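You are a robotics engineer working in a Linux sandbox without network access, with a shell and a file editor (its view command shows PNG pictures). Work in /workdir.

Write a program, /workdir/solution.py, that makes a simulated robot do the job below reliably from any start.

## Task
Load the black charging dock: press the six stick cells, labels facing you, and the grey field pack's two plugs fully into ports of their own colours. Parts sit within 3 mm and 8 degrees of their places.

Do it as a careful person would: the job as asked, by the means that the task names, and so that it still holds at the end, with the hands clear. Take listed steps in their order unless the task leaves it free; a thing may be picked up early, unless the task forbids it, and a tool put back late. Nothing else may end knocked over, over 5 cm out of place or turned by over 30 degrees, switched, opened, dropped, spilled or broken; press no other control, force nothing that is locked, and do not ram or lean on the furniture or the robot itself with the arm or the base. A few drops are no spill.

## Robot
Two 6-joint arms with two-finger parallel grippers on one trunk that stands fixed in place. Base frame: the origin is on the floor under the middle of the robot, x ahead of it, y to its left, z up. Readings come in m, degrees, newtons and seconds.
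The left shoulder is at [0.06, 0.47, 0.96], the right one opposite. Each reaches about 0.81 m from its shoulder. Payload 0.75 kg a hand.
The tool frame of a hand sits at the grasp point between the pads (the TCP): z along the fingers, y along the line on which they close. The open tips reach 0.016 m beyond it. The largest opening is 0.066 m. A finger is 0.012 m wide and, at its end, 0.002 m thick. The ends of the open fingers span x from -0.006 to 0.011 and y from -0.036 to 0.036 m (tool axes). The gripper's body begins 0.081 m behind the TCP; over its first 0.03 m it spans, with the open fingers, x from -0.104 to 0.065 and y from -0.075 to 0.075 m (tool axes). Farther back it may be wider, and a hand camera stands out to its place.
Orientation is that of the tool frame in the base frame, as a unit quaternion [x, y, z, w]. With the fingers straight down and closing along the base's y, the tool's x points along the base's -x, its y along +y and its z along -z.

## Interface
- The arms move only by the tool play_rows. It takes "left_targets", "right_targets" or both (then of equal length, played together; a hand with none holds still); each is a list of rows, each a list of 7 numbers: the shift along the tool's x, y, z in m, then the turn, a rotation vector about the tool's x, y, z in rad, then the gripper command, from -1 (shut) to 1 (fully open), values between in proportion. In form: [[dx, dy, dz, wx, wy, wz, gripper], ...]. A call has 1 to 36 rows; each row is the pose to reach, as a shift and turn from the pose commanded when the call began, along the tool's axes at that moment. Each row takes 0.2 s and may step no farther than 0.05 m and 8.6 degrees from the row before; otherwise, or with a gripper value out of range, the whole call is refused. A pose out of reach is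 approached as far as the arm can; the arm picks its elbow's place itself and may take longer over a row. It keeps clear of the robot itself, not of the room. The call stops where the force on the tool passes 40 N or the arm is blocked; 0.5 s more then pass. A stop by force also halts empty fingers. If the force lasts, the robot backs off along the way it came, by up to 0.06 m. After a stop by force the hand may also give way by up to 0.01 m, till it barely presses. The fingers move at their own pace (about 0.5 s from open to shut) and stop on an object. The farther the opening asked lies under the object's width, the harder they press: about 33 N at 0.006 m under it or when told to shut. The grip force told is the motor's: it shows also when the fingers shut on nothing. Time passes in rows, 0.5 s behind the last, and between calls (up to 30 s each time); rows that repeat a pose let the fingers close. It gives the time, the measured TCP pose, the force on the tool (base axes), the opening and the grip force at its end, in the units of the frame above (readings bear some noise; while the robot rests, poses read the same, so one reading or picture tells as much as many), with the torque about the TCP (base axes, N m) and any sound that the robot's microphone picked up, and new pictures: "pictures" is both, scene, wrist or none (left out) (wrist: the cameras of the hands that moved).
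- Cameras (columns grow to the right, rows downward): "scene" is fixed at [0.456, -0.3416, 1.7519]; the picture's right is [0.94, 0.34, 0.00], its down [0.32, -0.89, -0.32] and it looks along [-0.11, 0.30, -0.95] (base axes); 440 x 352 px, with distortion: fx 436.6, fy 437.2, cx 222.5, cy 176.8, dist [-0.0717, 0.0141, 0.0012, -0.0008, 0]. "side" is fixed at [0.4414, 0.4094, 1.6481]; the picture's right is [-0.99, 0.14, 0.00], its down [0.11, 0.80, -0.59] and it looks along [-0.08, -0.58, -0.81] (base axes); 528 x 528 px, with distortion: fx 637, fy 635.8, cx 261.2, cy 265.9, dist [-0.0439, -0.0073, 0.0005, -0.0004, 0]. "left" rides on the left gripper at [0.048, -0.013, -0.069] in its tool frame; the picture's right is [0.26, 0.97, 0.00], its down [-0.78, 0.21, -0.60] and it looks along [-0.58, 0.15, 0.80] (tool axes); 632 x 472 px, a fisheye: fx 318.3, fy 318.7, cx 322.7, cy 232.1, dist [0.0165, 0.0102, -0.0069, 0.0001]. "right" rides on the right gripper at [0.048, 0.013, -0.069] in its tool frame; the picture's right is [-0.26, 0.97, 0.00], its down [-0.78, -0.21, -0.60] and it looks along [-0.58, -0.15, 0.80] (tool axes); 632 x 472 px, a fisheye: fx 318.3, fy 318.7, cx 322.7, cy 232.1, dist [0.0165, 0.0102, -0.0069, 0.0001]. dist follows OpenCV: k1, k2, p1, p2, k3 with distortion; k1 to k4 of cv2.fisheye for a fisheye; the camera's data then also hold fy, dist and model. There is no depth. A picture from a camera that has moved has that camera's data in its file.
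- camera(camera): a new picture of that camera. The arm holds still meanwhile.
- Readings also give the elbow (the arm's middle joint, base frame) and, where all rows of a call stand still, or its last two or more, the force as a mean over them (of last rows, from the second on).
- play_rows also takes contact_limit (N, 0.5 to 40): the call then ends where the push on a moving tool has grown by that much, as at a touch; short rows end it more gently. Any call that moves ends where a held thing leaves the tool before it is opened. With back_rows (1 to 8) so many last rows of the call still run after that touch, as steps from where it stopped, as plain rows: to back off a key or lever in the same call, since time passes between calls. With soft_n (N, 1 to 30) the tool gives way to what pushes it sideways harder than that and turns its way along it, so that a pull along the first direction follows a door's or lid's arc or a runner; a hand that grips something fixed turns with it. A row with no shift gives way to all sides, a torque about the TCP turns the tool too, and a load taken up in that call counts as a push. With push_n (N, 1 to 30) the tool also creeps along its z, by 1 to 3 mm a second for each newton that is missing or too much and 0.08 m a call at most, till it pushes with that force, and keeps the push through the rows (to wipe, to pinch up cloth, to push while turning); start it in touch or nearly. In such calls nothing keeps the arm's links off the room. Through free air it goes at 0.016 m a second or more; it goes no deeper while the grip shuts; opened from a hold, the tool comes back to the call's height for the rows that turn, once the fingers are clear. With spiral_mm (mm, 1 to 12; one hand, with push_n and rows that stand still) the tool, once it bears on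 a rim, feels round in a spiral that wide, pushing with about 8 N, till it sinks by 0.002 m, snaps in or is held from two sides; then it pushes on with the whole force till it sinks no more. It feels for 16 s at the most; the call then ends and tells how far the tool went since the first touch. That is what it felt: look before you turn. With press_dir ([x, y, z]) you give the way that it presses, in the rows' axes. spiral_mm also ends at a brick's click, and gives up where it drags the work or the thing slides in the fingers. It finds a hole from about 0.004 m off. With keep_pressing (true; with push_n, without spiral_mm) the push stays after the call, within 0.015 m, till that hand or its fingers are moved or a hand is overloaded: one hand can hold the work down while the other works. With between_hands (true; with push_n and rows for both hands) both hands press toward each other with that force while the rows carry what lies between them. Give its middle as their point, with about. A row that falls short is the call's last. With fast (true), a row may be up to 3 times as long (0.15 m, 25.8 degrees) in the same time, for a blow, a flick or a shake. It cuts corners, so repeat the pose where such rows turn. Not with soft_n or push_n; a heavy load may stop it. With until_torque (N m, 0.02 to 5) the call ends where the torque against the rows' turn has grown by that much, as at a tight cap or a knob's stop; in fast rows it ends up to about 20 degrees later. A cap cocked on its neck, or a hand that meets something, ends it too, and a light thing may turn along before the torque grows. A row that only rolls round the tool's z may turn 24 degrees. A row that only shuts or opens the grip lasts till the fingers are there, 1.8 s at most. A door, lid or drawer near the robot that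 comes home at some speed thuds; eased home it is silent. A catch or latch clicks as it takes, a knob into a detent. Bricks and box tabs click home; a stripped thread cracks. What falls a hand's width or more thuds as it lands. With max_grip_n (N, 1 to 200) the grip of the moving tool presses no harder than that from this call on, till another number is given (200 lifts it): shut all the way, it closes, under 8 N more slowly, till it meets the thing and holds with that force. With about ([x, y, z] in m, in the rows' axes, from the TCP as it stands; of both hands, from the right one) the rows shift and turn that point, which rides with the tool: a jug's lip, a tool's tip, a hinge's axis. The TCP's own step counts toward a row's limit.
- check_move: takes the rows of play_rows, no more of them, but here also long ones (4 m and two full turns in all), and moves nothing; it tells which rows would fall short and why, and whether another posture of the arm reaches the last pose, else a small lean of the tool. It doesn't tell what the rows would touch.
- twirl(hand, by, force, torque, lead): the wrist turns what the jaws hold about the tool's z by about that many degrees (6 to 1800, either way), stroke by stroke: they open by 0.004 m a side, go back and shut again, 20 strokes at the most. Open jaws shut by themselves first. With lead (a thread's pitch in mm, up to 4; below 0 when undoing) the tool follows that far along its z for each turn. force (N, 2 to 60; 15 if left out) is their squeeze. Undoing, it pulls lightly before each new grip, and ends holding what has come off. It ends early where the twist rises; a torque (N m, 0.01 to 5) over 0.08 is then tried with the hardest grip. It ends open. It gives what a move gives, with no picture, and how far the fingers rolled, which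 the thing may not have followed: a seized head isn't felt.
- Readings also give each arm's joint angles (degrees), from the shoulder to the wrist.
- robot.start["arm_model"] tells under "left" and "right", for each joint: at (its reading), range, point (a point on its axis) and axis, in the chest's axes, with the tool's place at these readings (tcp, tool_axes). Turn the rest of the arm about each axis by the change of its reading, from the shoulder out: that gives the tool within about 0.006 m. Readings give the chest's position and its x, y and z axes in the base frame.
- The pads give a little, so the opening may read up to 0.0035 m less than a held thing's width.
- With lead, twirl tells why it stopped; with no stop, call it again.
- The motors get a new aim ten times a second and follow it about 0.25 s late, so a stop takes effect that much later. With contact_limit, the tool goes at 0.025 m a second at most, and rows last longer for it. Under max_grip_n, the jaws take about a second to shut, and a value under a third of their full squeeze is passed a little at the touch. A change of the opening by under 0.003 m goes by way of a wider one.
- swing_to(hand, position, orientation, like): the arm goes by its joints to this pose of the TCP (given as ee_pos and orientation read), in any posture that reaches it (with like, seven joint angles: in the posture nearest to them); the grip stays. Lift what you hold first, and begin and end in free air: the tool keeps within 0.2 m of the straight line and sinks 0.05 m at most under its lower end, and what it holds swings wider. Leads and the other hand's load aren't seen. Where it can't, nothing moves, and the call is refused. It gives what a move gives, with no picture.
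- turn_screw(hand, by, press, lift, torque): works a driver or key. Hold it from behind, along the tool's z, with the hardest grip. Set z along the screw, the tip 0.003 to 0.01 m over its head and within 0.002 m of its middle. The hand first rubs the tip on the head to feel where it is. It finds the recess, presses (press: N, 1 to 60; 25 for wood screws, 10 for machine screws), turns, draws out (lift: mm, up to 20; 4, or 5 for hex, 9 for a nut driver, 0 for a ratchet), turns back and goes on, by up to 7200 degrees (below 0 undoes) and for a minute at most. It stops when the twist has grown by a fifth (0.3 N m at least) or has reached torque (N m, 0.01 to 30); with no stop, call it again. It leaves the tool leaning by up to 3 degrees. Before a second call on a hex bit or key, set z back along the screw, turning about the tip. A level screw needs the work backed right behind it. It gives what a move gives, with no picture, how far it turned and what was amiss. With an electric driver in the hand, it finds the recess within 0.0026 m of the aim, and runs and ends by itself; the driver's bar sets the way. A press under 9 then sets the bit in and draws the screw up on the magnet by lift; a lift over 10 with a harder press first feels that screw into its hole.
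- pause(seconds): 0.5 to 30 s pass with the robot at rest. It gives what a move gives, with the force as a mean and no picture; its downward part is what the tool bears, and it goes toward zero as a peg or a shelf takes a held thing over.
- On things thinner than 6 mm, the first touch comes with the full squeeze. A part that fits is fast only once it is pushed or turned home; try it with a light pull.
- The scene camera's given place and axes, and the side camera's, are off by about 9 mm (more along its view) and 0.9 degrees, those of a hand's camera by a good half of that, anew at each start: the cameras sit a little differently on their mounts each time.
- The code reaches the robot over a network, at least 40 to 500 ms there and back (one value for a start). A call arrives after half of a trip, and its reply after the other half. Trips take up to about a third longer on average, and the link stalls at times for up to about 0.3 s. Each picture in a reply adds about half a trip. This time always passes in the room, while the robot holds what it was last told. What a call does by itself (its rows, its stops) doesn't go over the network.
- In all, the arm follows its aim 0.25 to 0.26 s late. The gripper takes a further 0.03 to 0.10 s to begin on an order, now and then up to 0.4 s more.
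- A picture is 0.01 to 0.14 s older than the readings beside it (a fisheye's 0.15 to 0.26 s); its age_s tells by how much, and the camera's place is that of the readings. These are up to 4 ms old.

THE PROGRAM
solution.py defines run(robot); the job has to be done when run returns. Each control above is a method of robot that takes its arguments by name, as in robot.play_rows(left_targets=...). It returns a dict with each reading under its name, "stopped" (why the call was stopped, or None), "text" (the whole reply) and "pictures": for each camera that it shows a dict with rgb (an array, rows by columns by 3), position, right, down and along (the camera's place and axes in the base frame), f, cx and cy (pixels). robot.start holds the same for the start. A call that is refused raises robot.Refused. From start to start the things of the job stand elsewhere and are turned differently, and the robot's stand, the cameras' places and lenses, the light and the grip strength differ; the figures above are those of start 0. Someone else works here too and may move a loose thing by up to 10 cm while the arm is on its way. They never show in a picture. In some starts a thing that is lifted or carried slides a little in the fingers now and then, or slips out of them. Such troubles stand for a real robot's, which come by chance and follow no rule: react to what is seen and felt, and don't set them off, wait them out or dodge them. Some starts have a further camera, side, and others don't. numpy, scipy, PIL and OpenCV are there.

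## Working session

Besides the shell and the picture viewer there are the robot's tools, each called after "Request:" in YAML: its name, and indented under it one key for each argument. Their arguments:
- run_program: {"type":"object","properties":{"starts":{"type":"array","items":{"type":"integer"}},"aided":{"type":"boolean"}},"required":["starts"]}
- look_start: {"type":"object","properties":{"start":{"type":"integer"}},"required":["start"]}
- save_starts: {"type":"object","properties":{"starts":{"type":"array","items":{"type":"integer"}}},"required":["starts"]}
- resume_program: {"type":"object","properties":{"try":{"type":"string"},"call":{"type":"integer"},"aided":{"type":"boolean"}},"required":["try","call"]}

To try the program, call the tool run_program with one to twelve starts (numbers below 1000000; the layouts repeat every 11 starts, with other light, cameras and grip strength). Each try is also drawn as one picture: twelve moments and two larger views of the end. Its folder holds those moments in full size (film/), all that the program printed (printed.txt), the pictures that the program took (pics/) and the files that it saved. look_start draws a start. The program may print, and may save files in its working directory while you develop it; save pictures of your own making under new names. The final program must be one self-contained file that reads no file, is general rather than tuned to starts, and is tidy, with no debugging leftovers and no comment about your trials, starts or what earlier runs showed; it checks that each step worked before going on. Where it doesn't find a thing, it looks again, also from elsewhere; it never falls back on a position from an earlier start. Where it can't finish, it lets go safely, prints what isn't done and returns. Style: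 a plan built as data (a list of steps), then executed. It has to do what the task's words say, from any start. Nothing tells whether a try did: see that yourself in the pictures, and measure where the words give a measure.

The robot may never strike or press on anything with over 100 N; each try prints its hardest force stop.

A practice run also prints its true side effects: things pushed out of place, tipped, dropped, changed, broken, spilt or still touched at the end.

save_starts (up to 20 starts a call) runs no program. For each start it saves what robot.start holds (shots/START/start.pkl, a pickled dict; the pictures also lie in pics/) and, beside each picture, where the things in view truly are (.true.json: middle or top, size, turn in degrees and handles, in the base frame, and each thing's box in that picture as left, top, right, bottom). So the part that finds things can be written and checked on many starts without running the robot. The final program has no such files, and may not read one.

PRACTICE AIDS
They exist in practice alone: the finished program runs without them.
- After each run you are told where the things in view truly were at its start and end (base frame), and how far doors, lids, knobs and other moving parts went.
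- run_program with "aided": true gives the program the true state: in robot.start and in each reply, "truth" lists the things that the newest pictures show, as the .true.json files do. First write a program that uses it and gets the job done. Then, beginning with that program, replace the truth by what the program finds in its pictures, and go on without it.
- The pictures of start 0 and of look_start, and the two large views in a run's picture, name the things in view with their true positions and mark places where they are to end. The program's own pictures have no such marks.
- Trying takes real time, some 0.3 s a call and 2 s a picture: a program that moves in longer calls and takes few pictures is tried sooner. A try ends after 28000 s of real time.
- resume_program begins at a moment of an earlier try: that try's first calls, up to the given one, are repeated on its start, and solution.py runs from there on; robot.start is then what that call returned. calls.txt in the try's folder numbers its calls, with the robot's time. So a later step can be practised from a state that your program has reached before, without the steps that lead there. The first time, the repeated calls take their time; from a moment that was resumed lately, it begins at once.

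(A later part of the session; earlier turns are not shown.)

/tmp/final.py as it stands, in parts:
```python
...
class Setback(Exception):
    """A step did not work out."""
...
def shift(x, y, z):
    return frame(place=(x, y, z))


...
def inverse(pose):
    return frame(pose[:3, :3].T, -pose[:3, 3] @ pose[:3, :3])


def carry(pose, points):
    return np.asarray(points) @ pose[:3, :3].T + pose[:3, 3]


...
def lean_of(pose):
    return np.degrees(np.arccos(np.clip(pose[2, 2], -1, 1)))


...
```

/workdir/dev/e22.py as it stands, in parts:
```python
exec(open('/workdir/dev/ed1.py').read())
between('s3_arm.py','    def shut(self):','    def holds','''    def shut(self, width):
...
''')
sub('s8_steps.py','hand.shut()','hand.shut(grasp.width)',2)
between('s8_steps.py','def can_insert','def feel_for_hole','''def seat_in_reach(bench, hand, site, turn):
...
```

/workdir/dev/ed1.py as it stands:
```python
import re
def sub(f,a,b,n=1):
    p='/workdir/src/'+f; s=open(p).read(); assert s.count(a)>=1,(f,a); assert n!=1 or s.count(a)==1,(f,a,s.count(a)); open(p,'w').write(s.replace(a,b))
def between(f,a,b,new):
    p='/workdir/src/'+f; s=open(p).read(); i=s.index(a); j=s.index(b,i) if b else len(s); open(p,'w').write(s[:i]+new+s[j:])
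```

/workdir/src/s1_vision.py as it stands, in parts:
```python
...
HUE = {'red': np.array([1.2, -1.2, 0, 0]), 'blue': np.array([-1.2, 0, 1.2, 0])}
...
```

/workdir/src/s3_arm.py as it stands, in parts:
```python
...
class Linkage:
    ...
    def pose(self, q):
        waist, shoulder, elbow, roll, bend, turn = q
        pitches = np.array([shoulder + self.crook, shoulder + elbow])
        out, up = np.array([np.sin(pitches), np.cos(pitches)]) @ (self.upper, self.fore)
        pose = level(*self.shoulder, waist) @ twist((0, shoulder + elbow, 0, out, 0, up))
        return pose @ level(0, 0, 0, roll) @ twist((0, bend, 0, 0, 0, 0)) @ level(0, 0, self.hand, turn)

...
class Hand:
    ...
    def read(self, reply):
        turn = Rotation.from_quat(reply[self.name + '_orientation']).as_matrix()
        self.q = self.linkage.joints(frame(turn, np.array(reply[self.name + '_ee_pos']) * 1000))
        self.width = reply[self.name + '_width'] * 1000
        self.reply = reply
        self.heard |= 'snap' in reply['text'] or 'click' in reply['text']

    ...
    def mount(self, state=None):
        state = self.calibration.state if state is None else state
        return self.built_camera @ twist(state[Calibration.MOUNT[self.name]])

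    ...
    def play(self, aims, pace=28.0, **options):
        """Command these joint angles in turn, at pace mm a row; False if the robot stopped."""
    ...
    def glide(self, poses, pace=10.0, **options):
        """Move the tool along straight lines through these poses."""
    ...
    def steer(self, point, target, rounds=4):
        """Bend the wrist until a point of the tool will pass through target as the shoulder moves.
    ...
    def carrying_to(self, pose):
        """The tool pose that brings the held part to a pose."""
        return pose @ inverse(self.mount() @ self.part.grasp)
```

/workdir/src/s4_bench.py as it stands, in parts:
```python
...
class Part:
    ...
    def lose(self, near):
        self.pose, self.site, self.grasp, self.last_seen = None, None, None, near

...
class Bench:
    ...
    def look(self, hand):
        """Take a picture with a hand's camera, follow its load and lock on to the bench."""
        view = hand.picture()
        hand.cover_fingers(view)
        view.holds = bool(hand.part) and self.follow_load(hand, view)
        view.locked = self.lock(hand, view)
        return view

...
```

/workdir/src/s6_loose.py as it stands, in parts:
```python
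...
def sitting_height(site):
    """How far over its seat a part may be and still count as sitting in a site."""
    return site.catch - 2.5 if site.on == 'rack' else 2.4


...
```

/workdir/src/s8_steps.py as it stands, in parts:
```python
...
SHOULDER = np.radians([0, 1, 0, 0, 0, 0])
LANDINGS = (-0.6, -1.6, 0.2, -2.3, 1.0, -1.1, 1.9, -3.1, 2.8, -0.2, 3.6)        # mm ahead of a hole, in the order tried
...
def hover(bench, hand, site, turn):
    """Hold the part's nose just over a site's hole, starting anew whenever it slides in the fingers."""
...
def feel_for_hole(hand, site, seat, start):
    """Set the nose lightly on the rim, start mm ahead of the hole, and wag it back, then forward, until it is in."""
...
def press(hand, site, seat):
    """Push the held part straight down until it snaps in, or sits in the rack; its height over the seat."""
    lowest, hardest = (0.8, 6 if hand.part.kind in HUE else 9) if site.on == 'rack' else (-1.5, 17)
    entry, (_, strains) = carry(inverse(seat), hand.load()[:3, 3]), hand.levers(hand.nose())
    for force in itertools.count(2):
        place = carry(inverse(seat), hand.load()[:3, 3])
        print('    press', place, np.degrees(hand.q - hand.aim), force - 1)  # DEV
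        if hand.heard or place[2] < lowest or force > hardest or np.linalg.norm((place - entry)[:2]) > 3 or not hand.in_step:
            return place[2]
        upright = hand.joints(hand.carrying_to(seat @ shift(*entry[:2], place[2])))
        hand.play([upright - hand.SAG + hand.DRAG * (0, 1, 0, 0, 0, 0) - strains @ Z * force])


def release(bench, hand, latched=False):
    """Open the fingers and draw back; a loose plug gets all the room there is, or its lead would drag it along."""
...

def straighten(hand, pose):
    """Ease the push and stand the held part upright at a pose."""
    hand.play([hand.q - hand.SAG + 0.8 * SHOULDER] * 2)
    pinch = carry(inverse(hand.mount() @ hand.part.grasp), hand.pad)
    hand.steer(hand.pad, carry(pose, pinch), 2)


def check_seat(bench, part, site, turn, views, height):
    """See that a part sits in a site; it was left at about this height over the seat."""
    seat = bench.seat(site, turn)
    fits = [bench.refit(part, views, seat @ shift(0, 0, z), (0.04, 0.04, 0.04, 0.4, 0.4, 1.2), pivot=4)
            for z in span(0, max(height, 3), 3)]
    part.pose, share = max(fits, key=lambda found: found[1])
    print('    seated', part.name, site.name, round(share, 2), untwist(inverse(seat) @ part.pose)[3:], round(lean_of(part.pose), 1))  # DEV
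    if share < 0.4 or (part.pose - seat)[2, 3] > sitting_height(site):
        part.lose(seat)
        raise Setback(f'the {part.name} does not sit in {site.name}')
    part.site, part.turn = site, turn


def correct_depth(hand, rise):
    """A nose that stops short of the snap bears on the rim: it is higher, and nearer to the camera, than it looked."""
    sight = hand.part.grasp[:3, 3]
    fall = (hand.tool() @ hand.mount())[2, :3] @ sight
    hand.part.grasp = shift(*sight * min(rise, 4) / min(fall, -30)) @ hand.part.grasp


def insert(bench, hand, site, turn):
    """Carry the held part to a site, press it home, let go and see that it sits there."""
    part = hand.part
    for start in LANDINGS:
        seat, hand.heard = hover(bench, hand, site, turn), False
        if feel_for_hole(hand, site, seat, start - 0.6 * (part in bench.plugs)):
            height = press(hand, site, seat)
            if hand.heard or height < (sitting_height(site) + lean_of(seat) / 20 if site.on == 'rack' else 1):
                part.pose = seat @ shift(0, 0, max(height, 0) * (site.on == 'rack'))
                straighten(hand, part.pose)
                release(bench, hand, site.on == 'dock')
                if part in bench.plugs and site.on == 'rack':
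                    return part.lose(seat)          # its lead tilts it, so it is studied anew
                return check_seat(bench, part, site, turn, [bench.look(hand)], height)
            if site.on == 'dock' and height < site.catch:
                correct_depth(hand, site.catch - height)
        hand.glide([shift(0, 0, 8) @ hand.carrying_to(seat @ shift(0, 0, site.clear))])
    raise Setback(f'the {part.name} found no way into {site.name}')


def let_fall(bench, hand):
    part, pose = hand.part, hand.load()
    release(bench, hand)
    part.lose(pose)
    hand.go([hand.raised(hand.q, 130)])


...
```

```bash
cd /workdir && cat > dev/e23.py <<'EOF'
exec(open('/workdir/dev/ed1.py').read())
between('s8_steps.py','def straighten','def check_seat','''def straighten(hand, pose):
    """Stand the held part upright at a pose."""
    pinch = carry(inverse(hand.mount() @ hand.part.grasp), hand.pad)
    hand.steer(hand.pad, carry(pose, pinch), 2)


''')
between('s8_steps.py','def insert(','def let_fall','''def leave_seated(bench, hand, site, turn, seat, height):
    """Ease the push, let go of a part at about this height over its seat and see that it sits there."""
    part = hand.part
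    part.pose = seat @ shift(0, 0, max(height, 0) * (site.on == 'rack'))
    hand.play([hand.q - hand.SAG + 0.8 * SHOULDER] * 2)
    if part in bench.plugs and site.on == 'rack':
        release(bench, hand)
        part.lose(seat)         # its lead tilts it, so it is studied anew
    else:
        straighten(hand, part.pose)
        release(bench, hand, site.on == 'dock')
        check_seat(bench, part, site, turn, [bench.look(hand)], height)


def insert(bench, hand, site, turn):
    """Carry the held part to a site and press it home."""
    part = hand.part
    for start in LANDINGS:
        seat, hand.heard = hover(bench, hand, site, turn), False
        if feel_for_hole(hand, site, seat, start - 0.6 * (part in bench.plugs)):
            height = press(hand, site, seat)
            if hand.heard or height < (sitting_height(site) + lean_of(seat) / 20 if site.on == 'rack' else 1):
                leave_seated(bench, hand, site, turn, seat, height)
                return
            if site.on == 'dock' and height < site.catch:
                correct_depth(hand, site.catch - height)
        hand.glide([shift(0, 0, 8) @ hand.carrying_to(seat @ shift(0, 0, site.clear))])
    raise Setback(f'the {part.name} found no way into {site.name}')


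''')
sub('s8_steps.py',"lowest, hardest = (0.8, 6 if hand.part.kind in HUE else 9) if site.on == 'rack' else (-1.5, 17)",
"""lowest, hardest = -1.5, 17
    if site.on == 'rack':
        lowest, hardest = 0.8 - lean_of(seat) / 8, 6 if hand.part.kind in HUE else 9""",1)
EOF
python3 dev/e23.py && cp -r src old/src_023pre && cat mkfinal.sh && ./mkfinal.sh /tmp/f0.py && for f in src/s*.py; do awk -v f=$(basename $f) 'length>120 && !/# DEV$/ {print f":"NR":"$0}' $f; done
```

```text
#!/bin/sh
cd /workdir; cat src/s*.py | grep -v '# DEV$' > ${1:-solution.py}; python3 -m py_compile ${1:-solution.py}
s1_vision.py:40:    return np.vstack([edge(a, b, unit(one + other) if k < 2 else other - one, tone if k < 2 else ANY, step, trim, *normals, 0.0)
s2_shapes.py:80:SHAPES = {colour: Shape(cell_edges(colour), CELL, [(50, 7, range(30, 61, 5), 0), (60, 10, (35, 40, 45, 50), 0.7), (58, 15.5, LYING, 1.5)],
s2_shapes.py:81:                        [(colour, 1, (22, 18, 26, 64)), (colour, 0.4, (35, 45, 55)), (colour, -1, (9, 75)), ('dark', 1, (10,))])
s2_shapes.py:83:SHAPES['yellow'] = Shape(power_plug_edges(), POWER_PLUG, [(18, 10, range(0, 56, 5), 0), (18, 15, (35, 45) + LYING, 1.5)],
s2_shapes.py:84:                         [('yellow', 1, (12, 3, 7, 17)), ('dark', 1, (23, 26, 31)), ('yellow', -0.7, (-6, 26)), ('red', -1, (26, 32))])
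s2_shapes.py:85:SHAPES['white'] = Shape(balance_plug_edges(), BALANCE_PLUG, [(17, 10, range(0, 56, 5), 0), (17, 15, (35, 45) + LYING, 1.5)],
s2_shapes.py:86:                        [('rosy', 1, (23, 25, 28)), ('white', 1, (19, 17, 13, 9)), ('rosy', -1, (20, 18)), ('white', -0.5, (-8,))])
s2_shapes.py:122:            + [((x, y, 28), tint, -0.5) for x in (-14, 0, 14) for y in (-62, -50, 50, 62) for tint in ('dark', 'wood', 'coloured')])
s2_shapes.py:128:PALM = [block((-104, -75, -111), (65, 75, -81)), block((30, -30, -90), (65, 30, -52)), block((-70, -50, -240), (45, 50, -111))]
s4_bench.py:84:            return np.r_[untwist(inverse(guess) @ hand.tool(view.q, state) @ hand.mount(state)), state[Calibration.RACK]]
s4_bench.py:135:        options = grid([0, -15, 15, -30, 30, -50, 50, -75, 75, -105, 105], [0, 10, -10, 20, -20, 30], [1, 1.1, 1.25, 1.5, 1.9, 2.4, 3])
s4_bench.py:141:            if lean + more < 72 and pose[2, 3] > OVER_LEADS - 8 and hand.slack(pose) > 8 and self.clearance(hand, pose) > 25:
s4_bench.py:178:            pairs = [(height, height) for height in ((65 * far, 90) if hand.part else (OVER_LEADS * far, 120)) + (135, 160, 190, 225, 270)]
s5_survey.py:83:        bench.sites.append(Site(f'the {colour} port {i + 1}', 'dock', (0, i * PORT_PITCH, DECK - 6.4), (colour,), (0,), 6.4, 6.4))
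s5_survey.py:88:    blinds = [block((-6, -6, 0), (6, 6, 68)).moved(bench.rack() @ shift(0, i * SLOT_PITCH, SLOT_FLOOR)) for i in range(6)]
s5_survey.py:127:        site = Site(f'slot {i + 1}', 'rack', place, tuple(HUE), (turn % 180, turn % 180 + 180), DECK - SLOT_FLOOR, DECK - SLOT_FLOOR - 7)
s5_survey.py:135:        missing = sum(site.takes == (colour,) for site in bench.sites) - sum(cell.kind == colour for cell in bench.cells)
s6_loose.py:79:        seeds = np.vstack([some[self.share(some, tint, [1] * len(self.views)) > 0.3] for some in np.array_split(seeds, 20)])
s6_loose.py:113:        found = [self.fits(guess, range(0, 180, 45), (0.17, 0.17, 0.2, 1.0, 1.0, 1.3), 2)[0] for guess in self.guesses(middle, reach)]
s6_loose.py:146:            total, count = total + clear * (np.clip(ridges, 0, 0.3).mean(0) + 0.2 * sample(shade, pixels) - 0.25), count + clear
s6_loose.py:147:        gains = 3 * total / (count + 3) - 0.08 - 0.5 * ((turned - ways[picks]) ** 2).sum(1) - (np.abs(points[:, 2] - 36) > 58)
s6_loose.py:185:        if np.linalg.norm(off[3:5]) < 2.5 and off[5] < sitting_height(site) and np.linalg.norm(off[:3]) < (0.4 if site.on == 'rack' else 0.2):
s7_planner.py:54:    risk = sum(np.exp(-((untwist(inverse(failed) @ tool) / np.repeat((0.45, 30), 3)) ** 2).sum()) for failed in part.failures)
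s7_planner.py:89:        points = np.vstack([carry(tool @ shift(0, 0, -back), points) for back in span(0, self.shapes[kind].back_off, 24)])
s7_planner.py:96:            risk = 0 if kind in HUE else fouling(self.bench, self.shapes[kind], pose, tool, [grasp.width + gap]).sum() / 30
s7_planner.py:124:            cost = EFFORT[site.on] + grasp.cost + self.stance(kind, source, index, hand) + self.stance(kind, goal, index, hand)
s7_planner.py:128:                    (take, near_source), (leave, near_goal) = self.room(kind, source, index, gap), self.room(kind, goal, index, LEAVING_GAP)
s7_planner.py:131:                                      grasp._replace(gap=gap, tool=inverse(pose) @ self.tool(kind, source, index, hand))))
s7_planner.py:160:                        for price, near, hand, grasp in (self.offers(part.kind, state[i], goal) if site not in taken else [])]
s7_planner.py:164:                promise = price + 1.3 * sum(self.to_go(self.parts[k].kind, after[k]) for k in movable) if hand else np.inf
s7_planner.py:166:                    heapq.heappush(queue, (promise, next(order), price, after, moves + [Move(part, hand, grasp, site, turn)]))
s7_planner.py:186:    shoulders = carry(inverse(level(*bench.calibration.state[Calibration.BENCH])), [hand.linkage.shoulder for hand in bench.hands])
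s7_planner.py:188:    costs = (np.maximum(0, 45 - room) + 0.5 * np.maximum(0, reach - 510) + 0.5 * np.maximum(0, 30 - crossing) + 0.6 * np.abs(bearing)
s7_planner.py:199:    for k, heading, tilt in itertools.product(range(8, min(len(lead) - 3, 60), 2), range(0, 360, 20), range(-30, 51, 20)):
s7_planner.py:207:        goals = [shift(*goal) @ tilted(heading + turn, tilt) @ shift(*-pad) for turn in ((0, -30, 30), (-70, -40), (70, 40))[plug.drawn % 3]]
s7_planner.py:208:        strains = [(strain(hand, tool, plug.back_off) + strain(hand, end, plug.back_off) + 0.2 * (end is not goals[0]), hand, end)
s8_steps.py:12:    pose, share = bench.refit(part, [view], part.pose, (0.02, 0.02, 0.04, 0.6, 0.6, 1.0) if held_fast else (0.06, 0.06, 0.08, 1.5, 1.5, 0.7))
s8_steps.py:191:        if hand.heard or place[2] < lowest or force > hardest or np.linalg.norm((place - entry)[:2]) > 3 or not hand.in_step:
```

```bash
cd /workdir && cat src/s0*.py src/s1*.py
```

```text
"""Load the charging dock: six stick cells, then the field pack's two plugs.

Lengths are in millimetres.  The bench frame lies on the table under the dock's first port,
with y along the row of ports and z up.  A part's frame lies at the end of its nose, with z
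along the part, y across its width and x through its thickness; a cell's label faces -x.
"""
import copy
import functools
import heapq
import itertools
from collections import namedtuple

import cv2
import numpy as np
from scipy.spatial import cKDTree
from scipy.spatial.transform import Rotation


class Setback(Exception):
    """A step did not work out."""


# ---------------------------------------------------------------- geometry

X, Y, Z = np.eye(3)


def frame(rotation=np.eye(3), place=(0, 0, 0)):
    pose = np.eye(4)
    pose[:3, :3], pose[:3, 3] = rotation, place
    return pose


def shift(x, y, z):
    return frame(place=(x, y, z))


def twist(vector):
    """The pose made of a rotation vector and a shift."""
    return frame(cv2.Rodrigues(np.array(vector[:3], float))[0], vector[3:])


def untwist(pose):
    return np.r_[Rotation.from_matrix(pose[:3, :3]).as_rotvec(), pose[:3, 3]]


def spin(axis, degrees):
    return twist(np.r_[np.multiply(axis, np.radians(degrees)), 0, 0, 0])


def level(x, y, z, yaw):
    return twist((0, 0, yaw, x, y, z))


def tilted(heading, tilt):
    """A tool that points down, raised by tilt toward heading, with its camera on the low side."""
    return spin(Z, heading) @ spin(Y, 180 - tilt)


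def inverse(pose):
    return frame(pose[:3, :3].T, -pose[:3, 3] @ pose[:3, :3])


def carry(pose, points):
    return np.asarray(points) @ pose[:3, :3].T + pose[:3, 3]


def unit(vectors):
    return vectors / (np.linalg.norm(vectors, axis=-1, keepdims=True) + 1e-12)


def nearest_rotation(matrix):
    u, _, vt = np.linalg.svd(matrix)
    return u @ vt


def lean_of(pose):
    return np.degrees(np.arccos(np.clip(pose[2, 2], -1, 1)))


def heading_of(pose):
    return np.degrees(np.arctan2(pose[1, 0] - pose[0, 1], pose[0, 0] + pose[1, 1]))


def grid(*axes):
    return np.stack(np.meshgrid(*axes, indexing='ij'), -1).reshape(-1, len(axes))


def span(low, high, step):
    return np.linspace(low, high, max(2, int(np.ceil((high - low) / step)) + 1))


class Box(namedtuple('Box', 'pose low high')):
    def moved(self, pose):
        return Box(pose @ self.pose, self.low, self.high)

    def grown(self, margin):
        return Box(self.pose, np.subtract(self.low, margin), np.add(self.high, margin))

    def distance(self, points):
        local = carry(inverse(self.pose), points)
        out = np.maximum(self.low - local, local - self.high)
        return np.linalg.norm(np.maximum(out, 0), axis=1) + np.minimum(out.max(1), 0)

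    def entry(self, eye, points):
        """What share of the way from the eye to each point lies before the box; inf for a miss."""
        start, ends = carry(inverse(self.pose), eye), carry(inverse(self.pose), points)
        rays = ends - start + 1e-9
        a, b = (self.low - start) / rays, (self.high - start) / rays
        enter, leave = np.minimum(a, b).max(1), np.maximum(a, b).min(1)
        return np.where((enter < leave) & (leave > 0), enter, np.inf)

    def skin(self, step):
        points = grid(*[span(a, b, step) for a, b in zip(self.low, self.high)])
        outer = (np.isclose(points, self.low) | np.isclose(points, self.high)).any(1)
        return carry(self.pose, points[outer])


def block(low, high):
    return Box(np.eye(4), np.array(low, float), np.array(high, float))


def gaps(points, boxes, far=40.0):
    """The least distance from the points to each box, up to far."""
    found = []
    for box in boxes:
        middle = carry(box.pose, np.add(box.low, box.high) / 2)
        reach = np.abs(box.pose[:3, :3]) @ np.subtract(box.high, box.low) / 2 + far
        near = points[np.abs(points[:, 2] - middle[2]) < reach[2]]
        near = near[(np.abs(near[:, :2] - middle[:2]) < reach[:2]).all(1)]
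        found.append(box.distance(near).min(initial=far))
    return np.array(found)


# ---------------------------------------------------------------- pictures and edge fitting

# An edge sample holds its point, tangent, outward direction, tone (the weights of red, green,
# blue and their maximum that are higher inside; all zero for any change of colour), two
# normals that must both face the camera, and the least cosine for the first of them.
POINT, TANGENT, OUTWARD, TONE = slice(0, 3), slice(3, 6), slice(6, 9), slice(9, 13)
FIRST, SECOND, SLANT = slice(13, 16), slice(16, 19), 19

ANY = np.zeros(4)
LIGHT = np.array([0.33, 0.34, 0.33, 0])
GREEN = np.array([0, 1.0, 0, 0])
VIVID = np.array([0, 0, 0, 1.0])
WOOD = np.array([1.5, 0.8, -2.6, 0])
YELLOW = np.array([0.48, 0.48, -1.2, 0])
HUE = {'red': np.array([1.2, -1.2, 0, 0]), 'blue': np.array([-1.2, 0, 1.2, 0])}


def edge(a, b, outward, tone, step, trim, first, second, slant):
    a, b = np.array(a, float), np.array(b, float)
    length = np.linalg.norm(b - a)
    if length < 2 * trim:
        return np.zeros((0, 20))
    along = span(trim, length - trim, step)
    rest = np.r_[unit(b - a), outward, tone, first, second, slant]
    return np.c_[a + np.outer(along, unit(b - a)), np.tile(rest, (len(along), 1))]


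def marking(corners, normal, tone, step, trim):
    """The edges of a flat patch, its corners counter-clockwise about its normal."""
    corners = np.array(corners, float)
    return np.vstack([edge(a, b, unit(np.cross(b - a, normal)), tone, step, trim, normal, normal, 0.15)
                      for a, b in zip(corners, np.roll(corners, -1, 0))])


def ridge(a, b, one, other, tone, step, trim, crease):
    """The edge between two faces, wherever it shows as an outline or, if wanted, as a crease."""
    sights = [(one, -other), (other, -one)] + [(one, other)] * crease
    return np.vstack([edge(a, b, unit(one + other) if k < 2 else other - one, tone if k < 2 else ANY, step, trim, *normals, 0.0)
                      for k, normals in enumerate(sights)])


def seam(corners, tone, step):
    """The line round a prism below which it has a tone."""
    return np.vstack([edge(a, b, Z, tone, step, 1.2, *[unit(np.cross(b - a, Z))] * 2, 0.2)
                      for a, b in zip(corners, np.roll(corners, -1, 0))])


def outline(thickness, width, z=0.0, bevel=0.0, key=None):
    """A level rectangle with bevelled corners; key is the bevel at its -y end."""
    x, y, key = thickness / 2, width / 2, bevel if key is None else key
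    corners = [(x, y - bevel), (x - bevel, y), (bevel - x, y), (-x, y - bevel),
               (-x, key - y), (key - x, -y), (x - key, -y), (x, key - y)]
    return np.array([(*c, z) for c, d in zip(corners, corners[1:] + corners[:1]) if c != d])


def prism(base, height, tone, step, trim, parts=('sides', 'top', 'bottom'), creases=False):
    """The edges of an upright prism."""
    ends = np.roll(base, -1, 0)
    normals = unit(np.cross(ends - base, Z))
    found = []
    for a, b, normal, before in zip(base, ends, normals, np.roll(normals, 1, 0)):
        if 'sides' in parts:
            found.append(ridge(a, a + height * Z, normal, before, tone, step, trim, creases))
        if 'top' in parts:
            found.append(ridge(a + height * Z, b + height * Z, normal, Z, tone, step, trim, creases))
        if 'bottom' in parts:
            found.append(ridge(a, b, normal, -Z, tone, step, trim, False))
    return np.vstack(found)


def moved_edges(pose, edges):
    edges = edges.copy()
    edges[:, POINT] = carry(pose, edges[:, POINT])
    for part in (TANGENT, OUTWARD, FIRST, SECOND):
        edges[:, part] = edges[:, part] @ pose[:3, :3].T
    return edges


def sample(image, pixels):
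    flat = np.asarray(pixels, np.float32).reshape(-1, 2)
    padded = np.zeros((-(-max(len(flat), 1) // 1024) * 1024, 2), np.float32)
    padded[:len(flat)] = flat
    values = cv2.remap(image, padded.reshape(-1, 1024, 2), None, cv2.INTER_LINEAR,
                       borderMode=cv2.BORDER_REPLICATE)
    return values.reshape(len(padded), -1)[:len(flat)].reshape(*np.shape(pixels)[:-1], *image.shape[2:])


def contrast(inside, outside, tones):
    """How strongly pairs of colours differ in the way that the tones expect."""
    step = inside - outside
    signed = (step * tones).sum(-1)
    return np.where(tones.any(-1), signed, np.linalg.norm(step[..., :3], axis=-1) * 0.6)


class View:
    """A picture with its lens, the camera's pose and a mask of what the hand hides."""

    def __init__(self, picture):
        rgb = picture['rgb'].astype(np.float32)
        self.image = np.dstack([rgb, rgb.max(2)])
        self.lens = {key: value for key, value in picture.items() if key != 'rgb'}
        axes = np.array([picture['right'], picture['down'], picture['along']], float).T
        self.pose = frame(nearest_rotation(axes), np.array(picture['position']) * 1000)
        self.rim = np.ones(rgb.shape[:2], np.uint8)
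        self.rim[4:-4, 4:-4] = 0
        if picture.get('model') == 'fisheye':
            rows, columns = np.indices(self.rim.shape)
            self.rim[np.hypot(columns - picture['cx'], rows - picture['cy']) > 1.09 * picture['f']] = 1
        self.mask = self.rim.copy()

    def pixels(self, points):
        """Where points given in the camera's frame show."""
        lens = self.lens
        k = lens.get('dist', np.zeros(5))
        x, y, z = np.moveaxis(points, -1, 0)
        if lens.get('model') == 'fisheye':
            radius = np.hypot(x, y) + 1e-9
            angle = np.minimum(np.arctan2(radius, z), 1.5)
            s = angle ** 2
            gain = angle * (1 + s * (k[0] + s * (k[1] + s * (k[2] + s * k[3])))) / radius
            u, v = x * gain, y * gain
        else:
            x, y = np.clip(np.array([x, y]) / np.maximum(z, 1), -1.2, 1.2)
            s = x * x + y * y
            gain = 1 + s * (k[0] + s * (k[1] + s * k[4]))
            u = x * gain + 2 * k[2] * x * y + k[3] * (s + 2 * x * x)
            v = y * gain + k[2] * (s + 2 * y * y) + 2 * k[3] * x * y
        return np.stack([lens['f'] * u + lens['cx'], lens.get('fy', lens['f']) * v + lens['cy']], -1)

    def project(self, points):
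        return self.pixels(carry(inverse(self.pose), points))

    def shows(self, pixels):
        return sample(self.mask, pixels) == 0

    def cover(self, points):
        """Mask the hull of points given in the camera's frame."""
        hull = cv2.convexHull(np.round(self.pixels(points)).astype(np.int32))
        cv2.fillConvexPoly(self.mask, hull, 1)
        cv2.polylines(self.mask, [hull], True, 1, 5)

    def without(self, boxes):
        """A copy with these boxes masked."""
        view = copy.copy(self)
        view.mask = self.mask.copy()
        for box in boxes:
            view.cover(carry(inverse(self.pose), box.skin(15)))
        return view

    def visible(self, edges, pose):
        """The edges that show with their frame at pose in the camera's, their pixels and normals."""
        seen = moved_edges(pose, edges)
        points = seen[:, POINT]
        pixels, back = self.pixels(points), unit(-points)
        tangents = self.pixels(points + 0.1 * seen[:, TANGENT]) - pixels
        normals = unit(tangents[:, ::-1] * (1, -1))
        outward = self.pixels(points + 0.1 * seen[:, OUTWARD]) - pixels
        normals *= np.sign((normals * outward).sum(1))[:, None]
        keep = (((back * seen[:, FIRST]).sum(1) > seen[:, SLANT]) & ((back * seen[:, SECOND]).sum(1) > 0)
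                & self.shows(pixels))
        return edges[keep], pixels[keep], normals[keep]

    def match(self, edges, pose, radius):
        """Seek each visible edge across itself: points, pixels found, normals, and the number sought."""
        edges, pixels, normals = self.visible(edges, pose)
        offsets = np.arange(-radius - 1, radius + 1.01, 0.5)
        lines = pixels[:, None] + offsets[:, None] * normals[:, None]
        sideways = (normals[:, ::-1] * (1, -1))[:, None]
        profiles = sum(sample(self.image, lines + k * sideways) for k in (-1, 0, 1)) / 3
        slopes = contrast(profiles[:, :-2], profiles[:, 2:], edges[:, None, TONE])
        slopes /= profiles[..., 3].max(1, keepdims=True) + 15
        peaks = (slopes[:, 1:-1] >= slopes[:, :-2]) & (slopes[:, 1:-1] >= slopes[:, 2:])
        worth = np.minimum(slopes[:, 1:-1], 0.25) * peaks * np.exp(-0.5 * (offsets[2:-2] / (radius + 0.5)) ** 2)
        rows, best = np.arange(len(edges)), worth.argmax(1) + 1
        a, b, c = (slopes[rows, best + k] for k in (-1, 0, 1))
        good = peaks[rows, best - 1] & (b > 0.045)
        found = offsets[best + 1] + 0.25 * (a - c) / np.minimum(a - 2 * b + c, -1e-6)
        return edges[good, POINT], (pixels + found[:, None] * normals)[good], normals[good], len(edges)


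# A target ties edges to a view; place(x) is the pose of their frame in the camera's for the state x.
Target = namedtuple('Target', 'view edges place')
Fit = namedtuple('Fit', 'state spread hits sought')


def agreement(result):
    """The share of the edges sought that a fit found, marked down where they are few."""
    return result.hits.sum() / (result.sought.sum() + 8)


def slopes_of(function, x, spread):
    """The derivative of a function along the columns of spread."""
    here = function(x)
    return here, np.stack([(function(x + 0.01 * column) - here) * 100 for column in spread.T], -1)


def best_apart(scores, places, gap, count):
    """The indices of the best scores whose places lie a gap apart."""
    order, kept = np.argsort(-scores), []
    while len(order) and len(kept) < count:
        kept.append(order[0])
        order = order[np.linalg.norm(places[order] - places[order[0]], axis=1) > gap]
    return kept


def search(targets, x, spread, count):
    """The states near x, within about three spreads, at which the edges agree best with the views."""
    seen = []
    for view, edges, place in targets:
        edges, _, normals = view.visible(edges, place(x))
        thin = slice(None, None, 1 + len(edges) // 150)
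        seen += [(view, edges[thin], normals[thin], place)] * bool(len(edges))
    if sum(len(edges) for _, edges, _, _ in seen) < 12:
        return []
    pixels, slopes = slopes_of(lambda y: np.vstack([view.pixels(carry(place(y), edges[:, POINT]))
                                                    for view, edges, _, place in seen]), x, spread)
    _, sizes, ways = np.linalg.svd(slopes.reshape(-1, spread.shape[1]) / np.sqrt(len(pixels)), full_matrices=False)
    step, chance = 2.0, np.random.default_rng(0)
    while np.prod(2 * (3 * sizes // step) + 1) > 4000:
        step *= 1.1
    trials = grid(*[np.arange(-n, n + 1) * step / (size + 1e-9)
                    for size, n in zip(sizes[:6], 3 * sizes // step)]) @ ways[:6]
    while True:
        scores, first, scale = -0.1 * (trials ** 2).sum(1), 0, max(step, 1.8)
        for view, edges, normals, _ in seen:
            image, rows = cv2.GaussianBlur(view.image, (0, 0), 0.45 * scale), slice(first, first + len(edges))
            spots = pixels[rows] + np.moveaxis(slopes[rows] @ trials.T, -1, 0)
            inside, outside = (sample(image, spots + k * scale * normals) for k in (-0.7, 0.7))
            brightness = np.maximum(inside[..., 3], outside[..., 3]) + 15
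            scores += np.clip(contrast(inside, outside, edges[:, TONE]) / brightness, -0.3, 0.14 * scale ** 0.7).sum(1)
            first += len(edges)
        trials = trials[best_apart(scores, trials @ ways.T * sizes, 1.5 * scale, 12 if step > 1.5 else count)]
        if step <= 1.5:
            return [x + spread @ trial for trial in trials]
        step *= 0.6
        scatter = chance.normal(size=(80, len(sizes))) * np.minimum(0.7 * step / (sizes + 1e-9), 0.7) @ ways
        trials = (trials[:, None] + np.vstack([0 * ways[0], scatter])).reshape(-1, len(sizes))


def fit(targets, mean, spread, start, radii=(5, 3, 2, 2)):
    """Fit a state to the edges, given its prior mean and the root of its covariance."""
    own = np.linalg.lstsq(spread, start - mean, rcond=None)[0]
    identity = np.eye(len(own))
    for radius in radii:
        matches = [view.match(edges, place(mean + spread @ own), radius) for view, edges, place in targets]

        def misses(x):
            return np.concatenate([((view.pixels(carry(place(x), points)) - found) * normals).sum(1)
                                   for (view, _, place), (points, found, normals, _) in zip(targets, matches)])

        miss, slopes = slopes_of(misses, mean + spread @ own, spread)
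        for _ in range(5):
            weights = 0.3 / ((0.22 * radius) ** 2 + miss ** 2)
            normal = slopes.T @ (slopes * weights[:, None]) + identity
            change = -np.linalg.solve(normal, slopes.T @ (weights * miss) + own)
            own, miss = own + change, miss + slopes @ change
    close = np.split(np.abs(misses(mean + spread @ own)) < 0.9, np.cumsum([len(m[0]) for m in matches])[:-1])
    return Fit(mean + spread @ own, spread @ np.linalg.cholesky(np.linalg.inv(normal)),
               np.array([c.sum() for c in close]), np.array([m[3] for m in matches]))


def track(targets, mean, spread, start=None, count=3, roam=None):
    """Search, then fit from the best few places and keep the fit that most edges agree with."""
    start = mean if start is None else start
    starts = [start] + search(targets, start, spread if roam is None else roam, count)
    return max((fit(targets, mean, spread, x) for x in starts), key=agreement)


def tints(image):
    """How much of each tint every pixel has, from 0 to 1; white is a little cooler than the table."""
    red, green, blue, top = np.moveaxis(image, -1, 0)
    total, light = top + 12, top / np.percentile(top, 80)
    redness, warmth = (red - np.maximum(green, blue)) / total, cv2.GaussianBlur((red - blue) / total, (0, 0), 0.8)
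    table = np.nonzero(light[:240] > 0.6)
    coolness = np.median(warmth[table]) - warmth
    return {'white': np.clip(np.minimum(coolness - 0.01, 0.2 - coolness) / 0.05, 0, 1) * np.clip(light * 8 - 2, 0, 1),
            'rosy': np.clip((redness - np.median(redness[table]) - 0.08) / 0.12, 0, 1),
            'red': np.clip((redness - 0.2) / 0.2, 0, 1),
            'blue': np.clip(((blue - 0.7 * red - 0.3 * green) / total - 0.22) / 0.2, 0, 1),
            'yellow': np.clip(((np.minimum(red, 1.2 * green) - blue) / total - 0.42) / 0.15, 0, 1),
            'wood': np.clip(((np.minimum(red, 1.25 * green) - blue) / total - 0.15) / 0.12, 0, 1),
            'bright': np.clip(light * 2.5 - 0.9, 0, 1),
            'dark': np.clip(3 - light * 7, 0, 1) * np.clip(2 - (top - image[..., :3].min(-1)) / total * 6, 0, 1)}


def find(view, probes, centre, reach, lifts, step=2.5, yaws=range(-30, 31, 2)):
    """Where a level pattern of (point, tint, weight) probes fits a view best: score, x, y, z, yaw."""
    maps = tints(view.image)
    maps['coloured'] = np.maximum(maps['red'], maps['blue'])
    border = int(max(np.hypot(*point[:2]) for point, _, _ in probes) / step) + 2
    xs, ys = (c + step * np.arange(-int(r / step) - border, int(r / step) + border + 1)
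              for c, r in zip(centre, reach))
    size = len(xs) - 2 * border, len(ys) - 2 * border
    best = (-np.inf,)
    for lift in lifts:
        layers = {}
        for z, tint in {(point[2], tint) for point, tint, _ in probes}:
            pixels = view.project(grid(xs, ys, [centre[2] + lift + z])).reshape(len(xs), len(ys), 2)
            layers[z, tint] = np.where(view.shows(pixels), sample(maps[tint], pixels), np.float32(0.3))
        for yaw in np.radians(yaws):
            score = np.zeros(size, np.float32)
            spots = carry(level(0, 0, 0, yaw), [point for point, _, _ in probes])
            for (i, j, _), (point, tint, weight) in zip(border + np.round(spots / step).astype(int), probes):
                score += weight * layers[point[2], tint][i:i + size[0], j:j + size[1]]
            score = cv2.GaussianBlur(score, (0, 0), 0.8)
            i, j = np.unravel_index(score.argmax(), size)
            best = max(best, (score[i, j], xs[i + border], ys[j + border], centre[2] + lift, yaw))
    return best[0] / sum(weight for _, _, weight in probes if weight > 0), np.array(best[1:])
```

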